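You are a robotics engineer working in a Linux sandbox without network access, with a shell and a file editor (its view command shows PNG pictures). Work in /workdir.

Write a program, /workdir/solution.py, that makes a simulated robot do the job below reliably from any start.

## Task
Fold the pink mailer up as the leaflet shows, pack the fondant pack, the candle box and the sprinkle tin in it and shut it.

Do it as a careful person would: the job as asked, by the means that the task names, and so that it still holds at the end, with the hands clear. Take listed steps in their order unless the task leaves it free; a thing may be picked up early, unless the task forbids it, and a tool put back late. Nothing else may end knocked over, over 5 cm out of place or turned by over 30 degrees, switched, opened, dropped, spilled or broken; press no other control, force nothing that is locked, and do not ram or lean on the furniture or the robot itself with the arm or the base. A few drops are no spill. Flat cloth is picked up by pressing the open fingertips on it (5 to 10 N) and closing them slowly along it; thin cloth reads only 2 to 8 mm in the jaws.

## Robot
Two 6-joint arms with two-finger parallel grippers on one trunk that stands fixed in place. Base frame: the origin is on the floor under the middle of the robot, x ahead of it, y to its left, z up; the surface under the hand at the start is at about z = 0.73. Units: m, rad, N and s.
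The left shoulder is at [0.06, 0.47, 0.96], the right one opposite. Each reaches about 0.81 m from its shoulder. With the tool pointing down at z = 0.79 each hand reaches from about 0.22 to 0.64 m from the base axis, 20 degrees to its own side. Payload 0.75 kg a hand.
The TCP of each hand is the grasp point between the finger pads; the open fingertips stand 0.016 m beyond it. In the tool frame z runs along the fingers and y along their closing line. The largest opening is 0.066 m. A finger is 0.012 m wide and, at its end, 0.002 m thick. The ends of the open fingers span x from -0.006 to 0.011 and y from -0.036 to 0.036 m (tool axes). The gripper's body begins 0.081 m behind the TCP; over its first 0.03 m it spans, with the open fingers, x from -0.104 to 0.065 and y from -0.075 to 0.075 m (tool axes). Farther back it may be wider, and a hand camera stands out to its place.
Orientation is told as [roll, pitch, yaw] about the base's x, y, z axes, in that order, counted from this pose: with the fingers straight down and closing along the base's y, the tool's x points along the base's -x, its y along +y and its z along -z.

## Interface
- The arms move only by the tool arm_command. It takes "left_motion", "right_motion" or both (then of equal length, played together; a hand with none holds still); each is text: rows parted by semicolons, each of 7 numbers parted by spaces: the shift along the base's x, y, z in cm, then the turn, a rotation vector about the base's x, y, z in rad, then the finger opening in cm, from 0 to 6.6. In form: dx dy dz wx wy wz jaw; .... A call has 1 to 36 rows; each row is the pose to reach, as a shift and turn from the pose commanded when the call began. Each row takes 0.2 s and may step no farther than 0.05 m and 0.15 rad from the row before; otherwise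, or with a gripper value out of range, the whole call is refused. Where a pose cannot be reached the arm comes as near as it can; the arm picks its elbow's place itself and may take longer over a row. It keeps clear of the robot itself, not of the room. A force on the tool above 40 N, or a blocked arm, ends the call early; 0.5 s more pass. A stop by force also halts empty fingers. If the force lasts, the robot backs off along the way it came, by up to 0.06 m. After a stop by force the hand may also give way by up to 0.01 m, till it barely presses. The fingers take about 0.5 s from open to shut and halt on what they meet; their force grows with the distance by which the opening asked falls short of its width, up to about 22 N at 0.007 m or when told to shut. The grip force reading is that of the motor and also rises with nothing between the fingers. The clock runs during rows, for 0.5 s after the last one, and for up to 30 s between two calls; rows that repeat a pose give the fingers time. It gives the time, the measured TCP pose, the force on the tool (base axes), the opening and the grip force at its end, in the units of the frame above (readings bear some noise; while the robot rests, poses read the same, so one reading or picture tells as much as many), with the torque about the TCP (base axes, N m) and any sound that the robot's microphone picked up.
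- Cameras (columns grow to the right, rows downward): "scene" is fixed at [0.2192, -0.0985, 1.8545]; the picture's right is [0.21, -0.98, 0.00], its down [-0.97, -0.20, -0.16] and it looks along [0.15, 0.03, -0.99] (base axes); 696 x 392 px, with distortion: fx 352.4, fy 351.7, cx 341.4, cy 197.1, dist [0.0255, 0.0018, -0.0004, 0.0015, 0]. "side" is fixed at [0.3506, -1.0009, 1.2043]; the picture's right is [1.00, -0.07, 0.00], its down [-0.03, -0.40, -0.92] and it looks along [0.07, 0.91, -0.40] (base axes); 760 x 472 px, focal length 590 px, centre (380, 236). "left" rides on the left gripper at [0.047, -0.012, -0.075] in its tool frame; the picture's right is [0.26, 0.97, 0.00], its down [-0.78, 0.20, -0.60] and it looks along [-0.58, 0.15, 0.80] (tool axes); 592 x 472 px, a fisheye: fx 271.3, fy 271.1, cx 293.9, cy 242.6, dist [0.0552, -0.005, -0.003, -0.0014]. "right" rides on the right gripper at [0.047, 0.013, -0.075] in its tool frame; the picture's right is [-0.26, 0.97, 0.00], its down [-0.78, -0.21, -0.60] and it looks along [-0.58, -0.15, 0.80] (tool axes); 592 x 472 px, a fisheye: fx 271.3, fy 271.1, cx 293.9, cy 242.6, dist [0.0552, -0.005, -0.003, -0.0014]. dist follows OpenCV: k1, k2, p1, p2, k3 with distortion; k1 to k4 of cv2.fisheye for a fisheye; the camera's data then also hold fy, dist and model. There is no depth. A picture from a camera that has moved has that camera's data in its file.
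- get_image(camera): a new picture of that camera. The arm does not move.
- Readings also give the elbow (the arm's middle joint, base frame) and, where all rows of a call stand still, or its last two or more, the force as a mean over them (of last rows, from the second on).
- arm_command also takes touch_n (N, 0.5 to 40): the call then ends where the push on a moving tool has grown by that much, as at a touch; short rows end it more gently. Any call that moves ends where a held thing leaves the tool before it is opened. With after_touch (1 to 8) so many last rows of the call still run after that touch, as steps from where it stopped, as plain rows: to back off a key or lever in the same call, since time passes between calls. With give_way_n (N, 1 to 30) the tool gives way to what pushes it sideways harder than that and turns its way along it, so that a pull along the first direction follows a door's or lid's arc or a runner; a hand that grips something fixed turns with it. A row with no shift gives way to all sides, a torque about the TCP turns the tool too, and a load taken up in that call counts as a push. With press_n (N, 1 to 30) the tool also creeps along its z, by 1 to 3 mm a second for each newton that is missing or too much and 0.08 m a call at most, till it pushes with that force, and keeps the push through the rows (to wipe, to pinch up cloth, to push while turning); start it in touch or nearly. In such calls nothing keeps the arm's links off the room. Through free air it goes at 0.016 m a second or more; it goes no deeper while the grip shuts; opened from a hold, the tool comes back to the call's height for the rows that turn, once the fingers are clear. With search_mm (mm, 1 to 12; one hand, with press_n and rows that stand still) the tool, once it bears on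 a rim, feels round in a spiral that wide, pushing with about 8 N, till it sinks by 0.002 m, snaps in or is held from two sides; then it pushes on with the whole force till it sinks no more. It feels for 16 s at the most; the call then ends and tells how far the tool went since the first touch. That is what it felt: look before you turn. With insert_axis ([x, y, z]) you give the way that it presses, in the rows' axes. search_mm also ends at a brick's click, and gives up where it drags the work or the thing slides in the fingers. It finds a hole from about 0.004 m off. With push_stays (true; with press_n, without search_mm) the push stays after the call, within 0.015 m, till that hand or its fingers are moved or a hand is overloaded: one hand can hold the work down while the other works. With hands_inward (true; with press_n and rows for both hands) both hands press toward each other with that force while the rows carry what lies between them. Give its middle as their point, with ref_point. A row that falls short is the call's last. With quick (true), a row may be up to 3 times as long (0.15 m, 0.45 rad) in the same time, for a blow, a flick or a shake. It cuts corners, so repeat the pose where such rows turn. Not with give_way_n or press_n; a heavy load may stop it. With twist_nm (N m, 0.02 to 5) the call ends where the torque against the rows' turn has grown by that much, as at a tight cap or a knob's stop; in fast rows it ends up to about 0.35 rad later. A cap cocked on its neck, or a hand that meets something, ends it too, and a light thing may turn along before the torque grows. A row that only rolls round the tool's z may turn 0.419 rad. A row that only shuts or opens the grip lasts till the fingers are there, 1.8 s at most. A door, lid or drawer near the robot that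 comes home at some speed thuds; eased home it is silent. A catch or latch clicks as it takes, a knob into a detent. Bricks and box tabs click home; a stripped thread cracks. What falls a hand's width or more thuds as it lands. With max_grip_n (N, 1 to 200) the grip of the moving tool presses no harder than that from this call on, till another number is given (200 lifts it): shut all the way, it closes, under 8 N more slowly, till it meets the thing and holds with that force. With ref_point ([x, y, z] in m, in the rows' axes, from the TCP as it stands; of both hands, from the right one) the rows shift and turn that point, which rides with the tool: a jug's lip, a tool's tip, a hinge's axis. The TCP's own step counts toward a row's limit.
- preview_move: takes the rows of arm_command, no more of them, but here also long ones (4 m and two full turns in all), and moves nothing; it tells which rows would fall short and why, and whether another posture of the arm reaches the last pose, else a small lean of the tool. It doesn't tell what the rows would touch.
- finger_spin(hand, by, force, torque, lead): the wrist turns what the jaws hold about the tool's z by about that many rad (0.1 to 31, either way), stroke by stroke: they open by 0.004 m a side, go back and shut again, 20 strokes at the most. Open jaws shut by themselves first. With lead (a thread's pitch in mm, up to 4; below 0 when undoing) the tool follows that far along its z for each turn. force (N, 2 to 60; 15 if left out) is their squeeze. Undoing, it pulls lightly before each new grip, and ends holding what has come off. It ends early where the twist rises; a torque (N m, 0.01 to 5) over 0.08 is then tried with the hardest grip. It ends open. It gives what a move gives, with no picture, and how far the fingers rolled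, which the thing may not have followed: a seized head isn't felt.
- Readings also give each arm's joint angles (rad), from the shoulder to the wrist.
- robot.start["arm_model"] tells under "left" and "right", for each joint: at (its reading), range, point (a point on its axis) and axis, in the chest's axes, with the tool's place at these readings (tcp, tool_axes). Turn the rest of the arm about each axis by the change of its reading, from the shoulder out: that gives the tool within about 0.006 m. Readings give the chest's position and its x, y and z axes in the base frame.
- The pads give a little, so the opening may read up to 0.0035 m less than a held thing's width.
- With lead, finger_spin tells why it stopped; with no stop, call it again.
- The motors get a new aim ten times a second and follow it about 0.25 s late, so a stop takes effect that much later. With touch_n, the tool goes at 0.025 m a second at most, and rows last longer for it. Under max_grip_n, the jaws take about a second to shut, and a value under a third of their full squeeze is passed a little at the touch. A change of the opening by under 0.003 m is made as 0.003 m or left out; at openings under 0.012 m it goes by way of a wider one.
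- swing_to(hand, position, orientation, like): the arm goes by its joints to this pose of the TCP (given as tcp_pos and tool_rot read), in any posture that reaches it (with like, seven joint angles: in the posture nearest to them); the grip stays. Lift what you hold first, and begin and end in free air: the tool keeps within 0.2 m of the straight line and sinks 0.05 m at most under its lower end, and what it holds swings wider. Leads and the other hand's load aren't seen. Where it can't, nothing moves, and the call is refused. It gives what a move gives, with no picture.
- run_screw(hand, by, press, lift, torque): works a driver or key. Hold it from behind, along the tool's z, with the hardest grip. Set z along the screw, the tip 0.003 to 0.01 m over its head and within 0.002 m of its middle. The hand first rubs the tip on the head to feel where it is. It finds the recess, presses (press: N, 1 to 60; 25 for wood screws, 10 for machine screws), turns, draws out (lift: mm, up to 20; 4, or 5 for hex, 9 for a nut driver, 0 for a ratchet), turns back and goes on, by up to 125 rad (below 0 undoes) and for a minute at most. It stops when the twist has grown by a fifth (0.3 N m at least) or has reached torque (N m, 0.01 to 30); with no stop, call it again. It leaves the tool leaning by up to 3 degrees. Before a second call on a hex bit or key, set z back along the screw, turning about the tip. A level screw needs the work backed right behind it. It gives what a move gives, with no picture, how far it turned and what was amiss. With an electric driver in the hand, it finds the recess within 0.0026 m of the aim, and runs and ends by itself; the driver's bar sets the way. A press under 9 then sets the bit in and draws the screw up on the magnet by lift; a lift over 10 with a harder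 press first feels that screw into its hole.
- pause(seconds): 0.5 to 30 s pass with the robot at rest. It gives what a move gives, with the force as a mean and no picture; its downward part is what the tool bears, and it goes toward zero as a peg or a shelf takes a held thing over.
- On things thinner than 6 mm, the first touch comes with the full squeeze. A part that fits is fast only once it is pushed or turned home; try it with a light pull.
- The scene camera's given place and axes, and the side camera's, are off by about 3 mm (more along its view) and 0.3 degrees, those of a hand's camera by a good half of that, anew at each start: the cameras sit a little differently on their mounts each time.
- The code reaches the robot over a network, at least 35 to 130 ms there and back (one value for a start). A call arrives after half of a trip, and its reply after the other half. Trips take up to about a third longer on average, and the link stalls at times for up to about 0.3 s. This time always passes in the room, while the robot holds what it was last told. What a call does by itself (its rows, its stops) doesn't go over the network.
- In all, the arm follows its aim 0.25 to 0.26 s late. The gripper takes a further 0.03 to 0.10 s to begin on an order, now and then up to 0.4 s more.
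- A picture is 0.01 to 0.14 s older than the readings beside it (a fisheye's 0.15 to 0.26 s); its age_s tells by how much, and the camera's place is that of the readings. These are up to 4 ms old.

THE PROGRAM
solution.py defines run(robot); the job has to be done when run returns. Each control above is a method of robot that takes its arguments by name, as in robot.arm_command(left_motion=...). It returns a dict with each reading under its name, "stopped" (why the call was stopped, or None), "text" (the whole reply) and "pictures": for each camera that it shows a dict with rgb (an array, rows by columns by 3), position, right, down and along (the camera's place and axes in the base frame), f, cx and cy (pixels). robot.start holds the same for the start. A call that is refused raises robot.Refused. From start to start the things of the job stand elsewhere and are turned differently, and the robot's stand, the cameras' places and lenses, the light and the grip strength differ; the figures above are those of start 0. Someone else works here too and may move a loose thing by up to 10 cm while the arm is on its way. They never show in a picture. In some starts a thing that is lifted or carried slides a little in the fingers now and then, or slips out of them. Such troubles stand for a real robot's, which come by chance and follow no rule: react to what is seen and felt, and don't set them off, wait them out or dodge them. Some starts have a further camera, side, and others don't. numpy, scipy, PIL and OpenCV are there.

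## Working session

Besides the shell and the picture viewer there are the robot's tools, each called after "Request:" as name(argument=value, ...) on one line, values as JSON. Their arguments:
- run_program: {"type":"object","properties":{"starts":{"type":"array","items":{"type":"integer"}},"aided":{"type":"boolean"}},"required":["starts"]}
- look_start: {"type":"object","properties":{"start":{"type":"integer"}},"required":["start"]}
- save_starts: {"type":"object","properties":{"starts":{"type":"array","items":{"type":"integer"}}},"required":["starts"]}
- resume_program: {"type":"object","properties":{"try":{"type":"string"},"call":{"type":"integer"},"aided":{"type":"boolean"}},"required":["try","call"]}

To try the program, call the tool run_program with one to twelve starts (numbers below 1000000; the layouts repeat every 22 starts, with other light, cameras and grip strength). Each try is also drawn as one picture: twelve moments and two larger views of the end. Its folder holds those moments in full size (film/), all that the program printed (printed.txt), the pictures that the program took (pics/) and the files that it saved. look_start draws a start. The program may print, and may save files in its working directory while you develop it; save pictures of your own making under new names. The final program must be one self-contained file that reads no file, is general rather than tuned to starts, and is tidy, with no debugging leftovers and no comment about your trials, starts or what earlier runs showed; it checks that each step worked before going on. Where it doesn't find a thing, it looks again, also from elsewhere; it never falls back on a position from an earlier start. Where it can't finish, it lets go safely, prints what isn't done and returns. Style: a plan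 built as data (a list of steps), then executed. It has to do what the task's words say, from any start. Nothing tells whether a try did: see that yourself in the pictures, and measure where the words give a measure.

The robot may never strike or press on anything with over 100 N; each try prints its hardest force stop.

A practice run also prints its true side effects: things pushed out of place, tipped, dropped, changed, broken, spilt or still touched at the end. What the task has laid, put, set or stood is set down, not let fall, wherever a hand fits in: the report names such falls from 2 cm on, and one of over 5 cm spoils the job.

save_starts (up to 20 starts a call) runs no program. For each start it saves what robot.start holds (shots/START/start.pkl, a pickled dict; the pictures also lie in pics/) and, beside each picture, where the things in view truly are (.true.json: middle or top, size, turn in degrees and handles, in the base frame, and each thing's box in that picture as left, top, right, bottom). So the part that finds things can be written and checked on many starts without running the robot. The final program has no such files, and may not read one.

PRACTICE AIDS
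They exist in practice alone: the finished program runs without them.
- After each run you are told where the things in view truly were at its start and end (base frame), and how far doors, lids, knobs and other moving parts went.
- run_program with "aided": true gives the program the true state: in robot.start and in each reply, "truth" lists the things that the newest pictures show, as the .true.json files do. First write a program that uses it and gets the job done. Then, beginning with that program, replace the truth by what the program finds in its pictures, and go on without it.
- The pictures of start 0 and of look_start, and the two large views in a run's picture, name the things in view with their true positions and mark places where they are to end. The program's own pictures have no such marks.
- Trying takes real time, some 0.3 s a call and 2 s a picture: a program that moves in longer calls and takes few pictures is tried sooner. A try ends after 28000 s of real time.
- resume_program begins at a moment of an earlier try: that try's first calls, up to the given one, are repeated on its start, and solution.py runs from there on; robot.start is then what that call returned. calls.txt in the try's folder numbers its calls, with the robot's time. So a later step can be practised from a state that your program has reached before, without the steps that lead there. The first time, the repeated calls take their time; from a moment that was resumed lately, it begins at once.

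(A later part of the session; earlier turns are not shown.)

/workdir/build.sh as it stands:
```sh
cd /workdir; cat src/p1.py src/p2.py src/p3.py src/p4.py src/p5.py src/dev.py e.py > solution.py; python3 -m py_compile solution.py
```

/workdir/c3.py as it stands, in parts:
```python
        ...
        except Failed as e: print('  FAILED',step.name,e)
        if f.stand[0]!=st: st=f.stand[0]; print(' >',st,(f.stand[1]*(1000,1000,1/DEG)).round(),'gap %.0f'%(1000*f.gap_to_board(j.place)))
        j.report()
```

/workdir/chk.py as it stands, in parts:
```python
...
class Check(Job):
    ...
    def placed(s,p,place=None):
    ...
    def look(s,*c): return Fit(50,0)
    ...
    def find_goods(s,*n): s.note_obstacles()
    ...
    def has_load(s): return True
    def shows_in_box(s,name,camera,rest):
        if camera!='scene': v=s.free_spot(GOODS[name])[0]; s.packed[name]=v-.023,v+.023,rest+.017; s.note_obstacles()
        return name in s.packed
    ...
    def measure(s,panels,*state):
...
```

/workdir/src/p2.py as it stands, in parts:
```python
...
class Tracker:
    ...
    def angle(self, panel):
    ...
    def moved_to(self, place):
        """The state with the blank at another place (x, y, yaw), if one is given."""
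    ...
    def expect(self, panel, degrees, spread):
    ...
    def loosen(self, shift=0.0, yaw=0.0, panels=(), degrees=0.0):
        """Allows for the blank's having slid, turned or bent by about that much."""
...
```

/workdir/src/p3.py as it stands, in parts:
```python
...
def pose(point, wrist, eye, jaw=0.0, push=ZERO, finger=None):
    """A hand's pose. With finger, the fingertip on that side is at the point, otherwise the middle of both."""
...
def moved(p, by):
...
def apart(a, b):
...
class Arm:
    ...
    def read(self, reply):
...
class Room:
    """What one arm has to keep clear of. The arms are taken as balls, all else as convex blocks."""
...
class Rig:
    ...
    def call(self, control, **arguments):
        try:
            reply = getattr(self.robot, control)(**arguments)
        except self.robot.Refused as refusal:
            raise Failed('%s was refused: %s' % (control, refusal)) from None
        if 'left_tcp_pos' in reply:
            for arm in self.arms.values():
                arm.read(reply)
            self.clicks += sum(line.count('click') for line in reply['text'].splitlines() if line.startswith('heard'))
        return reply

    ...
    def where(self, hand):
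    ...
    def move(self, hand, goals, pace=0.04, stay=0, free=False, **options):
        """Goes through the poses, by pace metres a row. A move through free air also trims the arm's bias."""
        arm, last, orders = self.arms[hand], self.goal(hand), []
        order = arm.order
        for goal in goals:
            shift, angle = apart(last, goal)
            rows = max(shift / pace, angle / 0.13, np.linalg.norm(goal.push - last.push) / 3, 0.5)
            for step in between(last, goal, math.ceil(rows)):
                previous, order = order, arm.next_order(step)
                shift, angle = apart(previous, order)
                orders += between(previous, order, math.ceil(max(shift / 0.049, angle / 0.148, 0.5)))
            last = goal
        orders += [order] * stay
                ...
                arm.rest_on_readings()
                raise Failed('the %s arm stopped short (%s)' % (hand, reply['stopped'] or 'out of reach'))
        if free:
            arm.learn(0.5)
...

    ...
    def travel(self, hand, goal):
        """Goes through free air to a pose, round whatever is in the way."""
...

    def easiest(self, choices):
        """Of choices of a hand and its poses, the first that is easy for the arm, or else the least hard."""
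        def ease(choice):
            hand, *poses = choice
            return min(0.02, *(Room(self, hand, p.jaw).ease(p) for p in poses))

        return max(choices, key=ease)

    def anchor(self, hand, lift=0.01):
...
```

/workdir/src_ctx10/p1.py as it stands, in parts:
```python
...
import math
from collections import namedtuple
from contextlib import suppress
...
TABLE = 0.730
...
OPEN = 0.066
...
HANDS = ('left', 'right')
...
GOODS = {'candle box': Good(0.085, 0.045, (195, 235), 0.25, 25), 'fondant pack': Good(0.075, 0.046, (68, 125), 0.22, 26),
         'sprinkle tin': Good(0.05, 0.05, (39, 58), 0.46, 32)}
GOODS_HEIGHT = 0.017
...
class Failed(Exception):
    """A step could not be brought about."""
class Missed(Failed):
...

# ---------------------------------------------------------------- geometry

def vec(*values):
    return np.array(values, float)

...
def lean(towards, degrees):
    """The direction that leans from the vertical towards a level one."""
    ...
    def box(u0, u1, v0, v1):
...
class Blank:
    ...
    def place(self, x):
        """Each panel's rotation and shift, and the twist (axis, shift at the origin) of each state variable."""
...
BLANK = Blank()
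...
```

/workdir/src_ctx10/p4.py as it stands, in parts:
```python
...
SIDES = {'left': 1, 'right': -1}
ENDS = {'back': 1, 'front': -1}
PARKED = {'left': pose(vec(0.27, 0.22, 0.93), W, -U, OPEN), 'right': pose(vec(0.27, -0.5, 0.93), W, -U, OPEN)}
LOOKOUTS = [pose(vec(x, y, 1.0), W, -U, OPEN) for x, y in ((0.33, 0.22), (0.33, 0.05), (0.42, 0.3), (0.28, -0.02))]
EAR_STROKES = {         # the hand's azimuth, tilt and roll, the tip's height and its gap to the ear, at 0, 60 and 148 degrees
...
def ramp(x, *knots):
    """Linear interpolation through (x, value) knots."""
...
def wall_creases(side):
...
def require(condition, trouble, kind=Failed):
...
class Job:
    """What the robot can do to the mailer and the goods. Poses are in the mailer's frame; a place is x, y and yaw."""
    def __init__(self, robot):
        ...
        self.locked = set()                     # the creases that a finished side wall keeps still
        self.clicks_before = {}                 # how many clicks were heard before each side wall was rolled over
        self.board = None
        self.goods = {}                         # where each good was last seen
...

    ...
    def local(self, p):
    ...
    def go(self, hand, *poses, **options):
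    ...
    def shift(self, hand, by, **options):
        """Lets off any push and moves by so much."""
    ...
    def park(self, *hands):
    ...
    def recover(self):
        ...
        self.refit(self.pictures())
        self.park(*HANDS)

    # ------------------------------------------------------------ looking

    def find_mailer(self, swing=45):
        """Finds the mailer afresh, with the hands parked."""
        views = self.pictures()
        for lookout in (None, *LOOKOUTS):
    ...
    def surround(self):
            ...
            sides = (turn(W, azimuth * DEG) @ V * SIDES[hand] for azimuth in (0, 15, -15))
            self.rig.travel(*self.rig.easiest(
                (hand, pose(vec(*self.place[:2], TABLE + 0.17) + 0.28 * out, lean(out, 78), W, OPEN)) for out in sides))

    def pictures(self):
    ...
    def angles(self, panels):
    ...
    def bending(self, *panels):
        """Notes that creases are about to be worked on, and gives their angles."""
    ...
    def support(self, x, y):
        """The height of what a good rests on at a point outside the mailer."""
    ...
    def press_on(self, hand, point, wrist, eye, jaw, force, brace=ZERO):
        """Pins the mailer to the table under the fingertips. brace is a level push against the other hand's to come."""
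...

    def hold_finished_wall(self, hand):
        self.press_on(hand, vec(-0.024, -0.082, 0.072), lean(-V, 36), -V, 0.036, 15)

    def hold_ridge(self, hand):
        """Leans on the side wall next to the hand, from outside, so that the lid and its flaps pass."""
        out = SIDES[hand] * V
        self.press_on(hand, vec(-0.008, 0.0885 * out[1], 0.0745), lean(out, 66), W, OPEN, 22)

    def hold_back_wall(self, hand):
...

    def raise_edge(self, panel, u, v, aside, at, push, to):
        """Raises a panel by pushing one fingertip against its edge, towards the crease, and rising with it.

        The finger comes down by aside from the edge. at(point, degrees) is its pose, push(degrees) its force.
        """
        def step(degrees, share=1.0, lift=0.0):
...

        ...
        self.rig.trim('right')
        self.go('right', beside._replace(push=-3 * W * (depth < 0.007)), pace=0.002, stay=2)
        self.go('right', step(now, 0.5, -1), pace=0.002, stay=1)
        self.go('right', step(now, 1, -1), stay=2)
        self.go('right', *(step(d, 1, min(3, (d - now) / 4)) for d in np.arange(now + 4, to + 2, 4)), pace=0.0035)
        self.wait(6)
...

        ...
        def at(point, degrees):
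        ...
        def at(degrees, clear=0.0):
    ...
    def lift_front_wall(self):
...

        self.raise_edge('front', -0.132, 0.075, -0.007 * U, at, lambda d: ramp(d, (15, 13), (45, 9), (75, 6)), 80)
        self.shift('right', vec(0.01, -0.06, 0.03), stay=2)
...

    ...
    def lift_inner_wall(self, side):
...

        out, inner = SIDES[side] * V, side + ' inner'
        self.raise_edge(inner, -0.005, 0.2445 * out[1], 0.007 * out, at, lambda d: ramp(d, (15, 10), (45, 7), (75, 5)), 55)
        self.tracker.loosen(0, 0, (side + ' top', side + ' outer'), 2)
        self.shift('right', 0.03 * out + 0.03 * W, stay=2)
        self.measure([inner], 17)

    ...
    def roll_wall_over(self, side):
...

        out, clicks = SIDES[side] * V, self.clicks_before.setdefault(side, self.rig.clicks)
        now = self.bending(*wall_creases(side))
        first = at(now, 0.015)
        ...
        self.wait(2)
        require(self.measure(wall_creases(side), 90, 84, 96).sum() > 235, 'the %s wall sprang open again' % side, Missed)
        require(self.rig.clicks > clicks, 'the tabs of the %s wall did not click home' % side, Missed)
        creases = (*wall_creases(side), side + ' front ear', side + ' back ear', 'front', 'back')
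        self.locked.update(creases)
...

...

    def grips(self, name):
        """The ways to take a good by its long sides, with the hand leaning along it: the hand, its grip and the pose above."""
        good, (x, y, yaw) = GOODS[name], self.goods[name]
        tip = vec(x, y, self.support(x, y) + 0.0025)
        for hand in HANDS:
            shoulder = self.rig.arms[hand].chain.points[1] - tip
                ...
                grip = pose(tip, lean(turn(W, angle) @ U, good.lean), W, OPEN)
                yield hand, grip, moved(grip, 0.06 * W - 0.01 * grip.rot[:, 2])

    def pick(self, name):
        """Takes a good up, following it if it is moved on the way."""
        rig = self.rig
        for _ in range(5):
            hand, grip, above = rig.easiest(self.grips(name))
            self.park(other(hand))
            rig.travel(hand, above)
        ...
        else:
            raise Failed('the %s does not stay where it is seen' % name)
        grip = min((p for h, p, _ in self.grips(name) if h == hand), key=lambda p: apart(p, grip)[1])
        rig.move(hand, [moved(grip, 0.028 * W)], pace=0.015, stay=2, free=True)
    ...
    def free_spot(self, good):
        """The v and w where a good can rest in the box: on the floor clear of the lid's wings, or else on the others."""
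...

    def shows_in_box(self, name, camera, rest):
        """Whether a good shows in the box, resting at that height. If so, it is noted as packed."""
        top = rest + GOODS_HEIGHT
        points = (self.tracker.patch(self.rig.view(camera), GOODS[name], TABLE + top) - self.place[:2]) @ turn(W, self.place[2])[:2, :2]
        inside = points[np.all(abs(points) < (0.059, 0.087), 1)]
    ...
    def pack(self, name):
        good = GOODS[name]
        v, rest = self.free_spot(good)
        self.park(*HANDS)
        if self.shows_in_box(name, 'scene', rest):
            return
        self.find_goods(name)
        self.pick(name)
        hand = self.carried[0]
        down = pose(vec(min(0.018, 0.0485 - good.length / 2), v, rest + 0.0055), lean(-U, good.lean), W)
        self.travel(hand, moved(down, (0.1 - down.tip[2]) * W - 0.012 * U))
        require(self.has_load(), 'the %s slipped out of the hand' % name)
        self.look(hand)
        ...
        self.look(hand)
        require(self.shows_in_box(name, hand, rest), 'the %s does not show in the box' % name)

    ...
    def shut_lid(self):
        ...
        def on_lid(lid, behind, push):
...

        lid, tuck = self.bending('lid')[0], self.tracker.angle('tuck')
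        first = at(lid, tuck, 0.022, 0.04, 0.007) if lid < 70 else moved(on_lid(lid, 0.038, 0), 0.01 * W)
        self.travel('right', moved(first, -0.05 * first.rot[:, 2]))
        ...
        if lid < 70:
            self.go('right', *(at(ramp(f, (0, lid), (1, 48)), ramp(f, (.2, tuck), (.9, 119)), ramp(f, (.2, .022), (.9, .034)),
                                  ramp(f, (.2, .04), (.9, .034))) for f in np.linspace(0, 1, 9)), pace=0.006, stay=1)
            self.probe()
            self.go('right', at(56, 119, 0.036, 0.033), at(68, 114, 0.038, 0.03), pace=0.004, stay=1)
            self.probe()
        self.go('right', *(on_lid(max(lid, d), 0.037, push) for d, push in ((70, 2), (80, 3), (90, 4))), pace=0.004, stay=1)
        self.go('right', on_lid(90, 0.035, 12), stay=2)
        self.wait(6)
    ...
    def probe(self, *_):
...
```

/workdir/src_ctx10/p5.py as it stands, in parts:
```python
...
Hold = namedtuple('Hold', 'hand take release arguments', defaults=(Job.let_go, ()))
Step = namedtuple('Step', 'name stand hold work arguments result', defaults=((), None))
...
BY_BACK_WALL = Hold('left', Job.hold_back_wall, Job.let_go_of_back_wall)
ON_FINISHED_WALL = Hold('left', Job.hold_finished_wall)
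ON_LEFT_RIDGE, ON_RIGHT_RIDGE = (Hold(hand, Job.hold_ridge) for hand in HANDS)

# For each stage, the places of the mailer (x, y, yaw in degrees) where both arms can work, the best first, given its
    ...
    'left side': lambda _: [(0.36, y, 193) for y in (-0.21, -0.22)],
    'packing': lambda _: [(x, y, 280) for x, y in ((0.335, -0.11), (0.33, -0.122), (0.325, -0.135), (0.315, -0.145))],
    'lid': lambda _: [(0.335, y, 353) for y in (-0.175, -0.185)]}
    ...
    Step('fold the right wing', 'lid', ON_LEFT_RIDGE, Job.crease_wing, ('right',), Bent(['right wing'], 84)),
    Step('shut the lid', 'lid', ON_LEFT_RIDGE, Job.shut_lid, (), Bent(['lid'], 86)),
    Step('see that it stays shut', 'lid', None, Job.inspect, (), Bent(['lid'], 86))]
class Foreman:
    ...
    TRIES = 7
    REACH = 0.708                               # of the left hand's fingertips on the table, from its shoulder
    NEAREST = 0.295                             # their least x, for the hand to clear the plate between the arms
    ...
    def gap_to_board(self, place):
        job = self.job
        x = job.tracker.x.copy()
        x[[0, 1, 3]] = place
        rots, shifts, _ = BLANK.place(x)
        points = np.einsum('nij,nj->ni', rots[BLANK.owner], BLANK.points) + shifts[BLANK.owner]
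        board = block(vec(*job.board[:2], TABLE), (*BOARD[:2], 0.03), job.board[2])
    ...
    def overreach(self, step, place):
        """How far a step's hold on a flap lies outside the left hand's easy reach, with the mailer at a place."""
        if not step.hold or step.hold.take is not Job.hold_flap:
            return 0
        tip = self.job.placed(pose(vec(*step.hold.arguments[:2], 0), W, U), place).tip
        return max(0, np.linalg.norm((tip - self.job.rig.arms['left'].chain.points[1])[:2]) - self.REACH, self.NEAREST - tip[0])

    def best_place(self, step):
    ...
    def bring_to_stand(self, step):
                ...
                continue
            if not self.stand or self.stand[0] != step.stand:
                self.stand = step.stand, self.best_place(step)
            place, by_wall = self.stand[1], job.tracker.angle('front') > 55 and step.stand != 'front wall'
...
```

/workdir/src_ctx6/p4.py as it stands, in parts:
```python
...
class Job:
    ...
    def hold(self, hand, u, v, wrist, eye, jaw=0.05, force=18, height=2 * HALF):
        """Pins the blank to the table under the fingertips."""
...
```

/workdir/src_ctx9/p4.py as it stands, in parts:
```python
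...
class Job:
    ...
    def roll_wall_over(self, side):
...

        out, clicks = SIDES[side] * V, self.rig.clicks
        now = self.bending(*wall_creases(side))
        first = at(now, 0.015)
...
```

```bash
cd /workdir && python3 - <<'E'
def sub(p,*pairs):
    s=open(p).read()
    for a,b in zip(pairs[::2],pairs[1::2]):
        assert s.count(a)==1,(p,s.count(a),a)
        s=s.replace(a,b)
    open(p,'w').write(s)
open('ed.py','w').write('''def sub(p,*pairs):
    s=open(p).read()
    for a,b in zip(pairs[::2],pairs[1::2]):
        assert s.count(a)==1,(p,s.count(a),a)
        s=s.replace(a,b)
    open(p,'w').write(s)
''')
sub('src/p1.py','''

# ---------------------------------------------------------------- geometry
''','''

class Slipped(Failed):
    """A motion ended because what was between the fingers left them."""


# ---------------------------------------------------------------- geometry
''')
sub('src/p3.py','''                arm.read(reply)
            self.clicks += sum(line.count('click') for line in reply['text'].splitlines() if line.startswith('heard'))
''','''                arm.read(reply)
        self.clicks += sum(line.count('click') for line in reply.get('text', '').splitlines() if line.startswith('heard'))
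''',
'''                raise Failed('the %s arm stopped short (%s)' % (hand, reply['stopped'] or 'out of reach'))
''','''                why = reply['stopped'] or 'out of reach'
                raise (Slipped if 'left the tool' in why else Failed)('the %s arm stopped short (%s)' % (hand, why))
''',
'''    def easiest(self, choices):
        """Of choices of a hand and its poses, the first that is easy for the arm, or else the least hard."""
        def ease(choice):
            hand, *poses = choice
            return min(0.02, *(Room(self, hand, p.jaw).ease(p) for p in poses))

        return max(choices, key=ease)
''','''    def ease(self, choice, place=None):
        """How easy a choice of a hand and its poses is, up to 0.02, with the mailer where it is or at a place."""
        hand, *poses = choice
        room = Room(self, hand, OPEN, place)
        return min(0.02, *map(room.ease, poses))
''')
sub('src/p4.py',
'''        self.clicks_before = {}                 # how many clicks were heard before each side wall was rolled over
''','''        self.presses = Counter()                # how often each side wall has been pressed home
''',
'''            self.rig.travel(*self.rig.easiest(
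                (hand, pose(vec(*self.place[:2], TABLE + 0.17) + 0.28 * out, lean(out, 78), W, OPEN)) for out in sides))
''','''            choices = ((hand, pose(vec(*self.place[:2], TABLE + 0.17) + 0.28 * out, lean(out, 78), W, OPEN)) for out in sides)
            self.rig.travel(*max(choices, key=self.rig.ease))
''',
'''    def hold_finished_wall(self, hand):
        self.press_on(hand, vec(-0.024, -0.082, 0.072), lean(-V, 36), -V, 0.036, 15)

    def hold_ridge(self, hand):
        """Leans on the side wall next to the hand, from outside, so that the lid and its flaps pass."""
        out = SIDES[hand] * V
        self.press_on(hand, vec(-0.008, 0.0885 * out[1], 0.0745), lean(out, 66), W, OPEN, 22)
''','''    def hold_ridge(self, hand, side, u, tilt, jaw, force):
        """Leans on a finished side wall from outside, so squarely on its top that the lid and its flaps pass."""
        out, aim = SIDES[side] * V, RIDGE
        for _ in range(4):
            self.press_on(hand, vec(u, aim * out[1], 0.0745), lean(out, tilt), W, jaw, force)
            self.look(hand)
            off = self.local(self.rig.where(hand)).tip @ out - RIDGE
            if -0.002 < off < 0.0035:
                return
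            self.shift(hand, 0.02 * W)
            aim -= np.clip(0.7 * off, -0.003, 0.003)
        raise Failed('the fingers do not come to rest on the %s wall' % side)
''',
'''ENDS = {'back': 1, 'front': -1}
''','''ENDS = {'back': 1, 'front': -1}
RIDGE = 0.089                                   # how far out a fingertip rests on a finished side wall
''',
'''    def raise_edge(self, panel, u, v, aside, at, push, to):
        """Raises a panel by pushing one fingertip against its edge, towards the crease, and rising with it.

        The finger comes down by aside from the edge. at(point, degrees) is its pose, push(degrees) its force.
''','''    def raise_edge(self, panel, u, v, aside, at, push, to, dig=3):
        """Raises a panel by pushing one fingertip against its edge, towards the crease, and rising with it.

        The finger comes down by aside from the edge, with the force dig. at(point, degrees) is its pose, push(degrees) its force.
''',
'''        self.go('right', beside._replace(push=-3 * W * (depth < 0.007)), pace=0.002, stay=2)
        self.go('right', step(now, 0.5, -1), pace=0.002, stay=1)
        self.go('right', step(now, 1, -1), stay=2)
''','''        dig *= depth < 0.007
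        self.go('right', beside._replace(push=-dig * W), pace=0.002, stay=2)
        self.go('right', step(now, 0.5, min(-1, 2 - dig)), pace=0.002, stay=1)
        self.go('right', step(now, 1, min(-1, 2 - dig)), stay=2)
''',
'''lambda d: ramp(d, (15, 13), (45, 9), (75, 6)), 80)''','''lambda d: ramp(d, (15, 13), (45, 9), (75, 6)), 80, dig=5)''',
'''        out, inner = SIDES[side] * V, side + ' inner'
        self.raise_edge(inner, -0.005, 0.2445 * out[1], 0.007 * out, at, lambda d: ramp(d, (15, 10), (45, 7), (75, 5)), 55)
        self.tracker.loosen(0, 0, (side + ' top', side + ' outer'), 2)
''','''        out, (outer, top, inner) = SIDES[side] * V, wall_creases(side)
        self.tracker.expect(inner, self.angles([top, inner]).sum(), 2)      # pictures hardly tell the two close creases apart
        self.tracker.expect(top, 0, 0.5)
        self.raise_edge(inner, -0.005, 0.2445 * out[1], 0.007 * out, at, lambda d: ramp(d, (15, 10), (45, 7), (75, 5)), 55)
        self.tracker.loosen(0, 0, [outer], 2)
        self.tracker.expect(top, 3, 1)
''',
'''        out, clicks = SIDES[side] * V, self.clicks_before.setdefault(side, self.rig.clicks)
''','''        out, clicks = SIDES[side] * V, self.rig.clicks
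''',
'''        require(self.measure(wall_creases(side), 90, 84, 96).sum() > 235, 'the %s wall sprang open again' % side, Missed)
        require(self.rig.clicks > clicks, 'the tabs of the %s wall did not click home' % side, Missed)
''','''        clicked, bent = self.rig.clicks > clicks, self.measure(wall_creases(side), 90, 84, 96).sum()
        require(bent > (205 if clicked else 235), 'the %s wall sprang open again' % side, Missed)
        self.presses[side] += 1
        require(clicked or self.presses[side] > 2, 'the tabs of the %s wall were not heard to click home' % side, Missed)
''',
'''    def grips(self, name):
        """The ways to take a good by its long sides, with the hand leaning along it: the hand, its grip and the pose above."""
        good, (x, y, yaw) = GOODS[name], self.goods[name]
        tip = vec(x, y, self.support(x, y) + 0.0025)
''','''    def grips(self, name, place=None):
        """The ways to take a good by its long sides, leaning along it: the hand, its grip, the pose above and that over the box."""
        good, (x, y, yaw) = GOODS[name], self.goods[name]
        tip, over_box = vec(x, y, self.support(x, y) + 0.0025), self.placed(self.way_into_box(name)[0], place)
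''',
'''                yield hand, grip, moved(grip, 0.06 * W - 0.01 * grip.rot[:, 2])
''','''                yield hand, grip, moved(grip, 0.06 * W - 0.01 * grip.rot[:, 2]), over_box
''',
'''        rig = self.rig
        for _ in range(5):
            hand, grip, above = rig.easiest(self.grips(name))
''','''        rig, planned = self.rig, self.goods[name]
        self.find_goods(name)
        for _ in range(5):
            hand, grip, above, _ = choice = max(self.grips(name), key=rig.ease)
            require(rig.ease(choice) > 0.005 or np.linalg.norm(self.goods[name][:2] - planned[:2]) < 0.015,
                    'the %s has been moved out of easy reach' % name, Missed)
''',
'''(p for h, p, _ in self.grips(name) if h == hand)''','''(p for h, p, *_ in self.grips(name) if h == hand)''',
'''    def shows_in_box(self, name, camera, rest):
        """Whether a good shows in the box, resting at that height. If so, it is noted as packed."""
        top = rest + GOODS_HEIGHT
''','''    def way_into_box(self, name):
        """The hand's poses with a good over the box and resting in it."""
        good = GOODS[name]
        v, rest = self.free_spot(good)
        down = pose(vec(min(0.018, 0.0485 - good.length / 2), v, rest + 0.0055), lean(-U, good.lean), W)
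        return moved(down, (0.1 - down.tip[2]) * W - 0.012 * U), down

    def shows_in_box(self, name, camera):
        """Whether a good shows in the box. If so, it is noted as packed."""
        top = self.free_spot(GOODS[name])[1] + GOODS_HEIGHT
''',
'''        good = GOODS[name]
        v, rest = self.free_spot(good)
        self.park(*HANDS)
        if self.shows_in_box(name, 'scene', rest):
            return
        self.find_goods(name)
        self.pick(name)
        hand = self.carried[0]
        down = pose(vec(min(0.018, 0.0485 - good.length / 2), v, rest + 0.0055), lean(-U, good.lean), W)
        self.travel(hand, moved(down, (0.1 - down.tip[2]) * W - 0.012 * U))
''','''        self.park(*HANDS)
        if self.shows_in_box(name, 'scene'):
            return
        self.pick(name)
        hand, (over_box, down) = self.carried[0], self.way_into_box(name)
        self.travel(hand, over_box)
''',
'''require(self.shows_in_box(name, hand, rest),''','''require(self.shows_in_box(name, hand),''',
'''        lid, tuck = self.bending('lid')[0], self.tracker.angle('tuck')
        first =''','''        def push_along(poses, pace):
            while poses:
                with suppress(Slipped):             # the card is not gripped, so it may well leave a finger
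                    return self.go('right', *poses, pace=pace, stay=1)
                here = self.local(self.rig.where('right'))
                poses = poses[1 + np.argmin([apart(p, here)[0] for p in poses]):]

        lid, tuck = self.bending('lid')[0], self.tracker.angle('tuck')
        first =''',
'''            self.go('right', *(at(ramp(f, (0, lid), (1, 48)), ramp(f, (.2, tuck), (.9, 119)), ramp(f, (.2, .022), (.9, .034)),
                                  ramp(f, (.2, .04), (.9, .034))) for f in np.linspace(0, 1, 9)), pace=0.006, stay=1)
            self.probe()
            self.go('right', at(56, 119, 0.036, 0.033), at(68, 114, 0.038, 0.03), pace=0.004, stay=1)
            self.probe()
        self.go('right', *(on_lid(max(lid, d), 0.037, push) for d, push in ((70, 2), (80, 3), (90, 4))), pace=0.004, stay=1)
''','''            push_along([at(ramp(f, (0, lid), (1, 48)), ramp(f, (.2, tuck), (.9, 119)), ramp(f, (.2, .022), (.9, .034)),
                           ramp(f, (.2, .04), (.9, .034))) for f in np.linspace(0, 1, 9)], 0.006)
            self.probe()
            push_along(2 * [at(56, 119, 0.036, 0.033)] + 2 * [at(68, 114, 0.038, 0.03)], 0.004)
            self.probe()
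        push_along([on_lid(max(lid, d), 0.037, push) for d, push in ((70, 2), (70, 2), (80, 3), (90, 4))], 0.004)
''')
sub('src/p1.py','from collections import namedtuple','from collections import Counter, namedtuple')
sub('src/p5.py',
'''ON_FINISHED_WALL = Hold('left', Job.hold_finished_wall)
ON_LEFT_RIDGE, ON_RIGHT_RIDGE = (Hold(hand, Job.hold_ridge) for hand in HANDS)
''','''ON_FINISHED_WALL = Hold('left', Job.hold_ridge, arguments=('right', -0.012, 56, OPEN, 22))
ON_LEFT_RIDGE, ON_RIGHT_RIDGE = (Hold(hand, Job.hold_ridge, arguments=(hand, -0.008, 66, OPEN, 22)) for hand in HANDS)
FOR_LID = Hold('left', Job.hold_ridge, arguments=('left', -0.022, 66, 0.044, 14))
''',
'''((0.335, -0.11), (0.33, -0.122), (0.325, -0.135), (0.315, -0.145))],''','''((0.335, -0.11), (0.33, -0.122), (0.325, -0.135), (0.315, -0.145))] + [
        (0.36, -0.31, 350), (0.36, -0.36, 350)],''',
'''    Step('shut the lid', 'lid', ON_LEFT_RIDGE,''','''    Step('shut the lid', 'lid', FOR_LID,''',
'REACH = 0.708 ','REACH = 0.697 ',
'''        x = job.tracker.x.copy()
        x[[0, 1, 3]] = place
        rots, shifts, _ = BLANK.place(x)
''','''        rots, shifts, _ = BLANK.place(job.tracker.moved_to(place))
''',
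'''        """How far a step's hold on a flap lies outside the left hand's easy reach, with the mailer at a place."""
        if not step.hold or step.hold.take is not Job.hold_flap:
            return 0
        tip = self.job.placed(pose(vec(*step.hold.arguments[:2], 0), W, U), place).tip
        return max(0, np.linalg.norm((tip - self.job.rig.arms['left'].chain.points[1])[:2]) - self.REACH, self.NEAREST - tip[0])
''','''        """How far a step's good, or its hold on a flap, lies outside easy reach, with the mailer at a place."""
        job = self.job
        if step.work is Job.pack:
            return max(0, 0.01 - max(job.rig.ease(choice, place) for choice in job.grips(*step.arguments, place)))
        if not step.hold or step.hold.take is not Job.hold_flap:
            return 0
        tip = job.placed(pose(vec(*step.hold.arguments[:2], 0), W, U), place).tip
        return max(0, np.linalg.norm((tip - job.rig.arms['left'].chain.points[1])[:2]) - self.REACH, self.NEAREST - tip[0])
''',
'''            if not self.stand or self.stand[0] != step.stand:
''','''            if not self.stand or self.stand[0] != step.stand or step.work is Job.pack and not tried:
''')
sub('chk.py','''    def shows_in_box(s,name,camera,rest):
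        if camera!='scene': v=s.free_spot(GOODS[name])[0];''','''    def shows_in_box(s,name,camera):
        if camera!='scene': v,rest=s.free_spot(GOODS[name]);''')
sub('c3.py',"if f.stand[0]!=st: st=f.stand[0]; print(' >',st,","if str(f.stand)!=st: st=str(f.stand); print(' >',f.stand[0],")
E
bash build.sh; export OMP_NUM_THREADS=1; time python3 c3.py f 13 2>&1 | cut -c1-260 | sed -n '/left side/,$p'
```

```text
 > left side [ 360. -210.  193.] gap 70
   let_go_of_back_wall:303 l back/tip -0; lid/tip 2; left back ear/finger -0; left wing/finger 2
   press_on:264 l right front ear/tip 2; right outer/tip -0; right top/tip -1; right inner/tip 3
   crease_ear:485 r table 8 @152; left back ear/finger 6 @0; left top/rail 5 @152; left inner/rail 6 @152; left outer/rail 5 @152
   crease_ear:488 r table 8 @152; left front ear/eye 4 @152; left outer/rail 5 @152; left top/rail 5 @152; left inner/rail 5 @152
   crease_ear:485 r left front ear/finger -1 @13; front/finger 4 @152
   raise_edge:404 r left inner/tip -0
   raise_outer_wall:526 r left inner/tip 4
   crease_wall_top:544 r left inner/finger 4 @44
   crease_wall_top:546 r left inner/finger -0 @44
   roll_wall_over:572 r tuck/forearm 3; left outer/tip 6; left inner/tip -1; left outer/finger 1; left top/finger 2
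   roll_wall_over:573 r tuck/forearm 9; left outer/finger 1; left top/finger -0; left inner/finger -0; left front ear/tip -1; left outer/tip -1
   roll_wall_over:576 r tuck/forearm 10; left front ear/tip -1; left back ear/finger 4; left outer/tip -1; left top/finger -0; left inner/finger -1
   roll_wall_over:578 r tuck/forearm 10; left front ear/tip -1; left back ear/finger 4; left outer/tip -1; left top/finger -0; left inner/finger -1
   roll_wall_over:581 r tuck/forearm 10; left inner/finger -1
   roll_wall_over:582 r tuck/forearm 14; left inner/tip -1
   roll_wall_over:586 r left outer/tip 2; left top/tip 0; left inner/tip 2
   roll_wall_over:588 r left outer/tip 2; left top/tip 0; left inner/tip 2
 > packing [ 330. -122.  280.] gap 38
   release:95 l right front ear/tip 2; right outer/tip -0; right top/tip -1; right inner/tip 3
   set_down:664 l front/d405 4; right outer/rail 6; right top/rail 6; right inner/rail 5
   set_down:666 l front/d405 4; right outer/rail 6; right top/finger 5; right inner/finger 4
   set_down:668 l right top/finger 5; right inner/finger 4
 > packing [ 360. -310.  350.] gap 70
   set_down:664 r front/finger 4
   set_down:666 r front/finger 4; left top/finger 5; left inner/finger 4
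   set_down:668 r left top/finger 5; left inner/finger 4
 > packing [ 335. -110.  280.] gap 29
 > lid [ 335. -175.  353.] gap 55
   press_on:264 r right front ear/tip 2; right back ear/tip 5; right outer/tip 1; right top/tip -1; right inner/tip 3
   crease_tuck:734 l left wing/finger -1 @130
   crease_tuck:736 l left wing/finger -1 @130
   release:95 r right front ear/tip 2; right back ear/tip 5; right outer/tip 1; right top/tip -1; right inner/tip 3
   press_on:264 l left front ear/tip 2; left back ear/tip 5; left outer/tip 1; left top/tip -1; left inner/tip 3
   release:95 l left front ear/tip 2; left back ear/tip 5; left outer/tip 1; left top/tip -1; left inner/tip 3
   press_on:264 l left front ear/tip 2; left outer/tip 1; left top/tip -1; left inner/tip 3
   shut_lid:796 r lid/tip -0
   release:95 l left front ear/tip 2; left wing/tip 5; left outer/tip 1; left top/tip -1; left inner/tip 3
real	1m14.185s
user	1m3.966s
sys	0m0.596s
```

```bash
cd /workdir && python3 - <<'E'
from ed import sub
sub('src/p4.py','''            push_along(2 * [at(56, 119, 0.036, 0.033)] + 2 * [at(68, 114, 0.038, 0.03)], 0.004)
''','''            push_along([at(52, 119, 0.035, 0.0335), at(56, 119, 0.036, 0.033), at(62, 116.5, 0.037, 0.0315),
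                        at(68, 114, 0.038, 0.03)], 0.004)
''','((70, 2), (70, 2), (80, 3), (90, 4))','((70, 2), (80, 3), (90, 4))')
E
bash build.sh; export OMP_NUM_THREADS=1
(python3 c3.py q 0 1 2 3 4 5 6 7 8 9 10 > /tmp/a.txt 2>&1 &  python3 c3.py q 11 12 13 14 15 16 17 18 19 20 21 > /tmp/b.txt 2>&1; wait); cat /tmp/a.txt /tmp/b.txt | grep -v "table [0-9] \|table 1[0-9]" | awk '/^ >/{ if ($NF<22 || /packing/) printf "%s;",$0; next} {printf "\n%s",$0}' | cut -c1-330 | sed 's/  */ /g'
```

```text
# 0 [ 0.3 -0.28 -5. ] ['cand', 'fond', 'spri'] > packing [ 335. -110. 280.] gap 50;
# 1 [ 0.34 -0.22 -28. ] ['cand', 'fond', 'spri'] > packing [ 335. -110. 280.] gap 132;
# 2 [ 0.28 -0.09 -14. ] ['cand', 'fond', 'spri'] > packing [ 335. -110. 280.] gap 136;
# 3 [ 0.36 -0.3 7. ] ['cand', 'fond', 'spri']
 press_on:264 l fond/eye 11
 release:95 l fond/eye 11
 press_on:264 l fond/eye 10
 release:95 l fond/eye 10
 press_on:264 l q5 14
 release:95 l q5 14 > packing [ 335. -110. 280.] gap 33;
# 4 [ 0.37 -0.27 1. ] ['cand', 'fond', 'spri'] > packing [ 335. -110. 280.] gap 123;
# 5 [ 0.37 -0.19 -15. ] ['cand', 'fond', 'spri'] > packing [ 335. -110. 280.] gap 160;
 pick:641 l q5 12
 pick:645 l q5 12
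 pick:646 l q5 12
 pick:652 l q5 14
 pick:641 l q5 13
 pick:645 l q5 13
 pick:646 l q5 13
# 6 [ 0.34 -0.31 1. ] ['cand', 'fond', 'spri'] > front wall [ 393. -285. 1.] gap 20; > right ears [ 400. -270. 10.] gap 20; > packing [ 335. -110. 280.] gap 35; > packing [ 360. -310. 350.] gap 98; > packing [ 335. -110. 280.] gap 35;
# 7 [ 0.31 -0.35 -56. ] ['cand', 'fond', 'spri']
 press_on:264 l q5 14
 release:95 l q5 14 > packing [ 335. -110. 280.] gap 30;
 pick:641 l q5 13
 pick:645 l q5 14
 pick:646 l q5 14
 pick:641 l q5 13
 pick:645 l q5 14
 pick:646 l q5 14
# 8 [ 0.37 -0.27 -16. ] ['cand', 'fond', 'spri'] > packing [ 335. -110. 280.] gap 98; > packing [ 330. -122. 280.] gap 98; > packing [ 335. -110. 280.] gap 98;
# 9 [ 0.44 -0.27 -29. ] ['cand', 'fond', 'spri'] > packing [ 335. -110. 280.] gap 60;
# 10 [ 0.29 -0.28 2. ] ['cand', 'fond', 'spri'] > packing [ 335. -110. 280.] gap 70;
# 11 [ 0.4 -0.26 -42. ] ['cand', 'fond', 'spri'] > packing [ 335. -110. 280.] gap 112;
 pick:641 l q5 13
 pick:645 l q5 13
 pick:646 l q5 13
 pick:652 l q5 14
# 12 [ 0.37 -0.31 15. ] ['cand', 'fond', 'spri'] > packing [ 335. -110. 280.] gap 76;
 pick:641 l LIMIT1 5
 pick:645 l LIMIT1 5
 pick:646 l LIMIT1 5
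# 13 [ 0.35 -0.3 11. ] ['cand', 'fond', 'spri'] > front wall [ 390. -280. -2.] gap -3; > packing [ 330. -122. 280.] gap 38; > packing [ 360. -310. 350.] gap 70; > packing [ 335. -110. 280.] gap 29;
# 14 [ 0.28 -0.28 6. ] ['cand', 'fond', 'spri'] > packing [ 335. -110. 280.] gap 46;
# 15 [ 0.42 -0.21 -20. ] ['cand', 'fond', 'spri'] > packing [ 335. -110. 280.] gap 123;
# 16 [ 0.35 -0.34 -6. ] ['cand', 'fond', 'spri'] > back wall [ 330. -310. -6.] gap 13;
 press_on:264 l LIMIT1 6
 release:95 l LIMIT1 6
 press_on:264 l spri/eye 10 > front wall [ 386. -280. -6.] gap -5;
 release:95 l spri/eye 10
 press_on:264 l LIMIT1 5
 release:95 l LIMIT1 5
 press_on:264 l spri/eye 10 > right ears [ 376. -305. 22.] gap 11;
 release:95 l spri/eye 10
 hold_back_wall:296 l LIMIT1 5
 hold_back_wall:297 l LIMIT1 5
 let_go_of_back_wall:303 l LIMIT1 5
 let_go_of_back_wall:304 l LIMIT1 5 > packing [ 315. -145. 280.] gap 24;
 set_down:663 l LIMIT1 3
 set_down:664 l LIMIT1 2
 set_down:666 l LIMIT1 2
 set_down:668 l LIMIT1 4 > packing [ 360. -310. 350.] gap 121;
# 17 [ 0.36 -0.19 -14. ] ['cand', 'fond', 'spri'] > packing [ 335. -110. 280.] gap 93;
# 18 [ 0.31 -0.14 31. ] ['cand', 'fond', 'spri'] > packing [ 335. -110. 280.] gap 106;
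# 19 [ 0.33 -0.33 -10. ] ['cand', 'fond', 'spri'] > front wall [ 382. -275. -10.] gap 12;
 press_on:264 l LIMIT1 5
 release:95 l LIMIT1 5 > packing [ 335. -110. 280.] gap 38; > packing [ 360. -310. 350.] gap 139; > packing [ 335. -110. 280.] gap 38;
# 20 [ 0.27 -0.29 17. ] ['cand', 'fond', 'spri'] > packing [ 335. -110. 280.] gap 70; > packing [ 325. -135. 280.] gap 96;
 set_down:663 l LIMIT1 5
 set_down:664 l LIMIT1 4
 set_down:666 l LIMIT1 4
 set_down:668 l LIMIT1 5 > packing [ 335. -110. 280.] gap 70;
# 21 [ 0.3 -0.29 0. ] ['cand', 'fond', 'spri'] > packing [ 335. -110. 280.] gap 55;
```

Request:
run_program(starts=[0,1,7,13,16,21,6,8,10,12,19,20], aided=true)

```text
start 0: the program ran to its end; ended at 1253 s after 606 calls; force stops 0; side effects: none; picture: runs/058_start0/film.png
truly, at the start (base frame, m): pink mailer middle [0.299, -0.285, 0.731], turned -95.0 degrees; fondant pack middle [0.292, 0.153, 0.746], turned 178.0 degrees; pink mailer inside top [0.303, -0.286, 0.733], turned -95.0 degrees; candle box middle [0.297, 0.063, 0.746], turned -173.0 degrees; sprinkle tin middle [0.287, 0.243, 0.746], turned -177.0 degrees; pink mailer back wall middle [0.395, -0.293, 0.731], turned to -0.0 degrees (shut 90.0, open 0.0); pink mailer left inner wall middle [0.317, -0.077, 0.731], turned to 0.0 degrees (shut 90.0, open 0.0); goods board middle [0.292, 0.153, 0.734], turned -177.0 degrees; pink mailer right back ear middle [0.383, -0.409, 0.731], turned to 0.0 degrees (shut 90.0, open 0.0); pink mailer lid middle [0.488, -0.301, 0.731], turned to -0.0 degrees (shut 90.0, open 0.0); pink mailer left wall top middle [0.314, -0.116, 0.731], turned to 0.0 degrees (shut 90.0, open 0.0); pink mailer right lid wing middle [0.479, -0.41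, 0.731], turned to 0.0 degrees (shut 90.0, open 0.0); pink mailer right outer wall middle [0.288, -0.415, 0.731], turned to -0.0 degrees (shut 90.0, open 0.0); pink mailer left back ear middle [0.403, -0.177, 0.731], turned to 0.0 degrees (shut 90.0, open 0.0); pink mailer left outer wall middle [0.31, -0.156, 0.731], turned to -0.0 degrees (shut 90.0, open 0.0); pink mailer right wall top middle [0.285, -0.455, 0.731], turned to 0.0 degrees (shut 90.0, open 0.0)
truly, at the end (base frame, m): goods board middle [0.293, 0.152, 0.734], turned -177.0 degrees; pink mailer right wall top middle [0.324, -0.254, 0.804], turned to 93.2 degrees (shut 90.0, open 0.0); pink mailer right outer wall middle [0.324, -0.258, 0.768], turned to 89.6 degrees (shut 90.0, open 0.0); pink mailer right inner wall middle [0.324, -0.251, 0.768], turned to 86.2 degrees (shut 90.0, open 0.0); pink mailer right lid wing middle [0.327, -0.244, 0.775], turned to 94.2 degrees (shut 90.0, open 0.0); pink mailer left wall top middle [0.345, -0.075, 0.804], turned to 94.5 degrees (shut 90.0, open 0.0); pink mailer left outer wall middle [0.345, -0.072, 0.768], turned to 89.7 degrees (shut 90.0, open 0.0); pink mailer left inner wall middle [0.344, -0.079, 0.768], turned to 84.9 degrees (shut 90.0, open 0.0); pink mailer left lid wing middle [0.345, -0.089, 0.776], turned to 100.8 degrees (shut 90.0, open 0.0); pink mailer lid middle [0.335, -0.165, 0.802], turned to 91.1 degrees (shut 90.0, open 0.0); pink mailer tuck flap middle [0.278, -0.158, 0.767], turned to 88.6 degrees (shut 90.0, open 0.0); pink mailer front wall middle [0.275, -0.158, 0.768], turned to 89.3 degrees (shut 90.0, open 0.0); pink mailer back wall middle [0.392, -0.172, 0.768], turned to 91.0 degrees (shut 90.0, open 0.0)
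truly, parts that move: pink mailer back wall turns from 90 (shut) to 0 (open) degrees: -0 at the start, -0 to 137 on the way, 91 at the end; pink mailer left inner wall turns from 90 (shut) to 0 (open) degrees: 0 at the start, 0 to 109.5 on the way, 84.9 at the end; pink mailer right back ear turns from 90 (shut) to 0 (open) degrees: 0 at the start, -3.5 to 155.1 on the way, 89.9 at the end; pink mailer lid turns from 90 (shut) to 0 (open) degrees: -0 at the start, -3.2 to 91.2 on the way, 91.1 at the end; pink mailer left wall top turns from 90 (shut) to 0 (open) degrees: 0 at the start, -0.3 to 98 on the way, 94.5 at the end; pink mailer right lid wing turns from 90 (shut) to 0 (open) degrees: 0 at the start, -1.5 to 158.8 on the way, 94.2 at the end; pink mailer right outer wall turns from 90 (shut) to 0 (open) degrees: -0 at the start, -0 to 90.4 on the way, 89.6 at the end; pink mailer left back ear turns from 90 (shut) to 0 (open) degrees: 0 at the start, -3.5 to 157 on the way, 89.5 at the end
lift the front wall: the card is not bent far enough
fold the left wing: the card is not bent far enough

start 1: the program ran to its end; ended at 1362 s after 639 calls; force stops 2, the hardest at 40 N; side effects: none; picture: runs/058_start1/film.png
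truly, at the start (base frame, m): pink mailer middle [0.335, -0.217, 0.731], turned -118.0 degrees; fondant pack middle [0.411, 0.199, 0.746], turned 54.0 degrees; pink mailer inside top [0.339, -0.219, 0.733], turned -118.0 degrees; candle box middle [0.333, 0.244, 0.746], turned 63.0 degrees; sprinkle tin middle [0.488, 0.153, 0.746], turned 59.0 degrees; pink mailer left front ear middle [0.306, -0.07, 0.731], turned to -0.0 degrees (shut 90.0, open 0.0); pink mailer left outer wall middle [0.395, -0.102, 0.731], turned to -0.0 degrees (shut 90.0, open 0.0); goods board middle [0.411, 0.199, 0.734], turned 59.0 degrees; pink mailer front wall middle [0.251, -0.173, 0.731], turned to 0.0 degrees (shut 90.0, open 0.0); pink mailer left wall top middle [0.414, -0.066, 0.731], turned to 0.0 degrees (shut 90.0, open 0.0); pink mailer left inner wall middle [0.432, -0.032, 0.731], turned to 0.0 degrees (shut 90.0, open 0.0); pink mailer left back ear middle [0.472, -0.157, 0.731], turned to 0.0 degrees (shut 90.0, open 0.0); pink mailer back wall middle [0.42, -0.261, 0.731], turned to -0.0 degrees (shut 90.0, open 0.0); pink mailer right front ear middle [0.198, -0.276, 0.731], turned to -0.0 degrees (shut 90.0, open 0.0); pink mailer right outer wall middle [0.275, -0.332, 0.731], turned to -0.0 degrees (shut 90.0, open 0.0); pink mailer right back ear middle [0.364, -0.364, 0.731], turned to 0.0 degrees (shut 90.0, open 0.0)
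truly, at the end (base frame, m): goods board middle [0.41, 0.199, 0.734], turned 60.0 degrees; pink mailer right wall top middle [0.324, -0.257, 0.805], turned to 79.4 degrees (shut 90.0, open 0.0); pink mailer right outer wall middle [0.324, -0.26, 0.768], turned to 89.7 degrees (shut 90.0, open 0.0); pink mailer right inner wall middle [0.325, -0.253, 0.77], turned to 100.0 degrees (shut 90.0, open 0.0); pink mailer right lid wing middle [0.327, -0.246, 0.776], turned to 94.3 degrees (shut 90.0, open 0.0); pink mailer left wall top middle [0.344, -0.077, 0.804], turned to 94.9 degrees (shut 90.0, open 0.0); pink mailer left outer wall middle [0.344, -0.074, 0.768], turned to 89.7 degrees (shut 90.0, open 0.0); pink mailer left inner wall middle [0.344, -0.08, 0.768], turned to 85.4 degrees (shut 90.0, open 0.0); pink mailer left lid wing middle [0.344, -0.087, 0.776], turned to 93.9 degrees (shut 90.0, open 0.0); pink mailer lid middle [0.334, -0.167, 0.803], turned to 90.4 degrees (shut 90.0, open 0.0); pink mailer tuck flap middle [0.278, -0.161, 0.768], turned to 89.2 degrees (shut 90.0, open 0.0); pink mailer front wall middle [0.275, -0.16, 0.768], turned to 89.3 degrees (shut 90.0, open 0.0); pink mailer back wall middle [0.392, -0.173, 0.768], turned to 91.0 degrees (shut 90.0, open 0.0)
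truly, parts that move: pink mailer left front ear turns from 90 (shut) to 0 (open) degrees: -0 at the start, -11.3 to 164.3 on the way, 90 at the end; pink mailer left outer wall turns from 90 (shut) to 0 (open) degrees: -0 at the start, -0.2 to 90.4 on the way, 89.7 at the end; pink mailer front wall turns from 90 (shut) to 0 (open) degrees: 0 at the start, 0 to 141.8 on the way, 89.3 at the end; pink mailer left wall top turns from 90 (shut) to 0 (open) degrees: 0 at the start, -0.3 to 94.9 on the way, 94.9 at the end; pink mailer left inner wall turns from 90 (shut) to 0 (open) degrees: 0 at the start, 0 to 109.4 on the way, 85.4 at the end; pink mailer left back ear turns from 90 (shut) to 0 (open) degrees: 0 at the start, -4.2 to 157.3 on the way, 90.1 at the end; pink mailer back wall turns from 90 (shut) to 0 (open) degrees: -0 at the start, -0 to 137.5 on the way, 91 at the end; pink mailer right front ear turns from 90 (shut) to 0 (open) degrees: -0 at the start, -11.3 to 159.8 on the way, 89.6 at the end
lift the front wall: the left arm stopped short (stopped in row 10 (left hand): the force on the tool passed its limit at 40 N (the readings are from after the stop); the commanded pose is now the measured one)
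lift the front wall: the card is not bent far enough
fold the tuck flap: the right arm stopped short (stopped in row 11 (right hand): the force on the tool passed its limit at 40 N (the readings are from after the stop); the commanded pose is now the measured one)

start 7: the program ran to its end; ended at 1364 s after 673 calls; force stops 0; side effects: none; picture: runs/058_start7/film.png
truly, at the start (base frame, m): pink mailer middle [0.306, -0.347, 0.731], turned -146.0 degrees; fondant pack middle [0.413, 0.142, 0.746], turned -50.0 degrees; pink mailer inside top [0.308, -0.351, 0.733], turned -146.0 degrees; candle box middle [0.477, 0.206, 0.746], turned -41.0 degrees; sprinkle tin middle [0.35, 0.078, 0.746], turned -45.0 degrees; goods board middle [0.413, 0.142, 0.734], turned -45.0 degrees; pink mailer left outer wall middle [0.414, -0.274, 0.731], turned to -0.0 degrees (shut 90.0, open 0.0); pink mailer back wall middle [0.36, -0.426, 0.731], turned to -0.0 degrees (shut 90.0, open 0.0); pink mailer left back ear middle [0.455, -0.36, 0.731], turned to 0.0 degrees (shut 90.0, open 0.0); pink mailer left wall top middle [0.447, -0.252, 0.731], turned to 0.0 degrees (shut 90.0, open 0.0); pink mailer front wall middle [0.253, -0.269, 0.731], turned to 0.0 degrees (shut 90.0, open 0.0); pink mailer left front ear middle [0.349, -0.204, 0.731], turned to -0.0 degrees (shut 90.0, open 0.0); pink mailer left inner wall middle [0.479, -0.23, 0.731], turned to 0.0 degrees (shut 90.0, open 0.0); pink mailer right outer wall middle [0.199, -0.421, 0.731], turned to -0.0 degrees (shut 90.0, open 0.0); pink mailer left lid wing middle [0.503, -0.442, 0.731], turned to 0.0 degrees (shut 90.0, open 0.0); pink mailer lid middle [0.413, -0.504, 0.731],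 turned to -0.0 degrees (shut 90.0, open 0.0)
truly, at the end (base frame, m): goods board middle [0.413, 0.141, 0.734], turned -45.0 degrees; pink mailer right wall top middle [0.32, -0.269, 0.804], turned to 93.8 degrees (shut 90.0, open 0.0); pink mailer right outer wall middle [0.32, -0.273, 0.768], turned to 89.7 degrees (shut 90.0, open 0.0); pink mailer right inner wall middle [0.321, -0.266, 0.768], turned to 85.6 degrees (shut 90.0, open 0.0); pink mailer right lid wing middle [0.324, -0.259, 0.775], turned to 95.0 degrees (shut 90.0, open 0.0); pink mailer left wall top middle [0.352, -0.092, 0.804], turned to 93.7 degrees (shut 90.0, open 0.0); pink mailer lid middle [0.337, -0.181, 0.802], turned to 91.1 degrees (shut 90.0, open 0.0); pink mailer left outer wall middle [0.353, -0.089, 0.768], turned to 89.6 degrees (shut 90.0, open 0.0); pink mailer left inner wall middle [0.352, -0.096, 0.768], turned to 85.7 degrees (shut 90.0, open 0.0); pink mailer left lid wing middle [0.352, -0.1, 0.775], turned to 89.6 degrees (shut 90.0, open 0.0); pink mailer tuck flap middle [0.281, -0.171, 0.767], turned to 88.6 degrees (shut 90.0, open 0.0); pink mailer front wall middle [0.278, -0.17, 0.768], turned to 89.3 degrees (shut 90.0, open 0.0); pink mailer back wall middle [0.394, -0.191, 0.768], turned to 91.0 degrees (shut 90.0, open 0.0)
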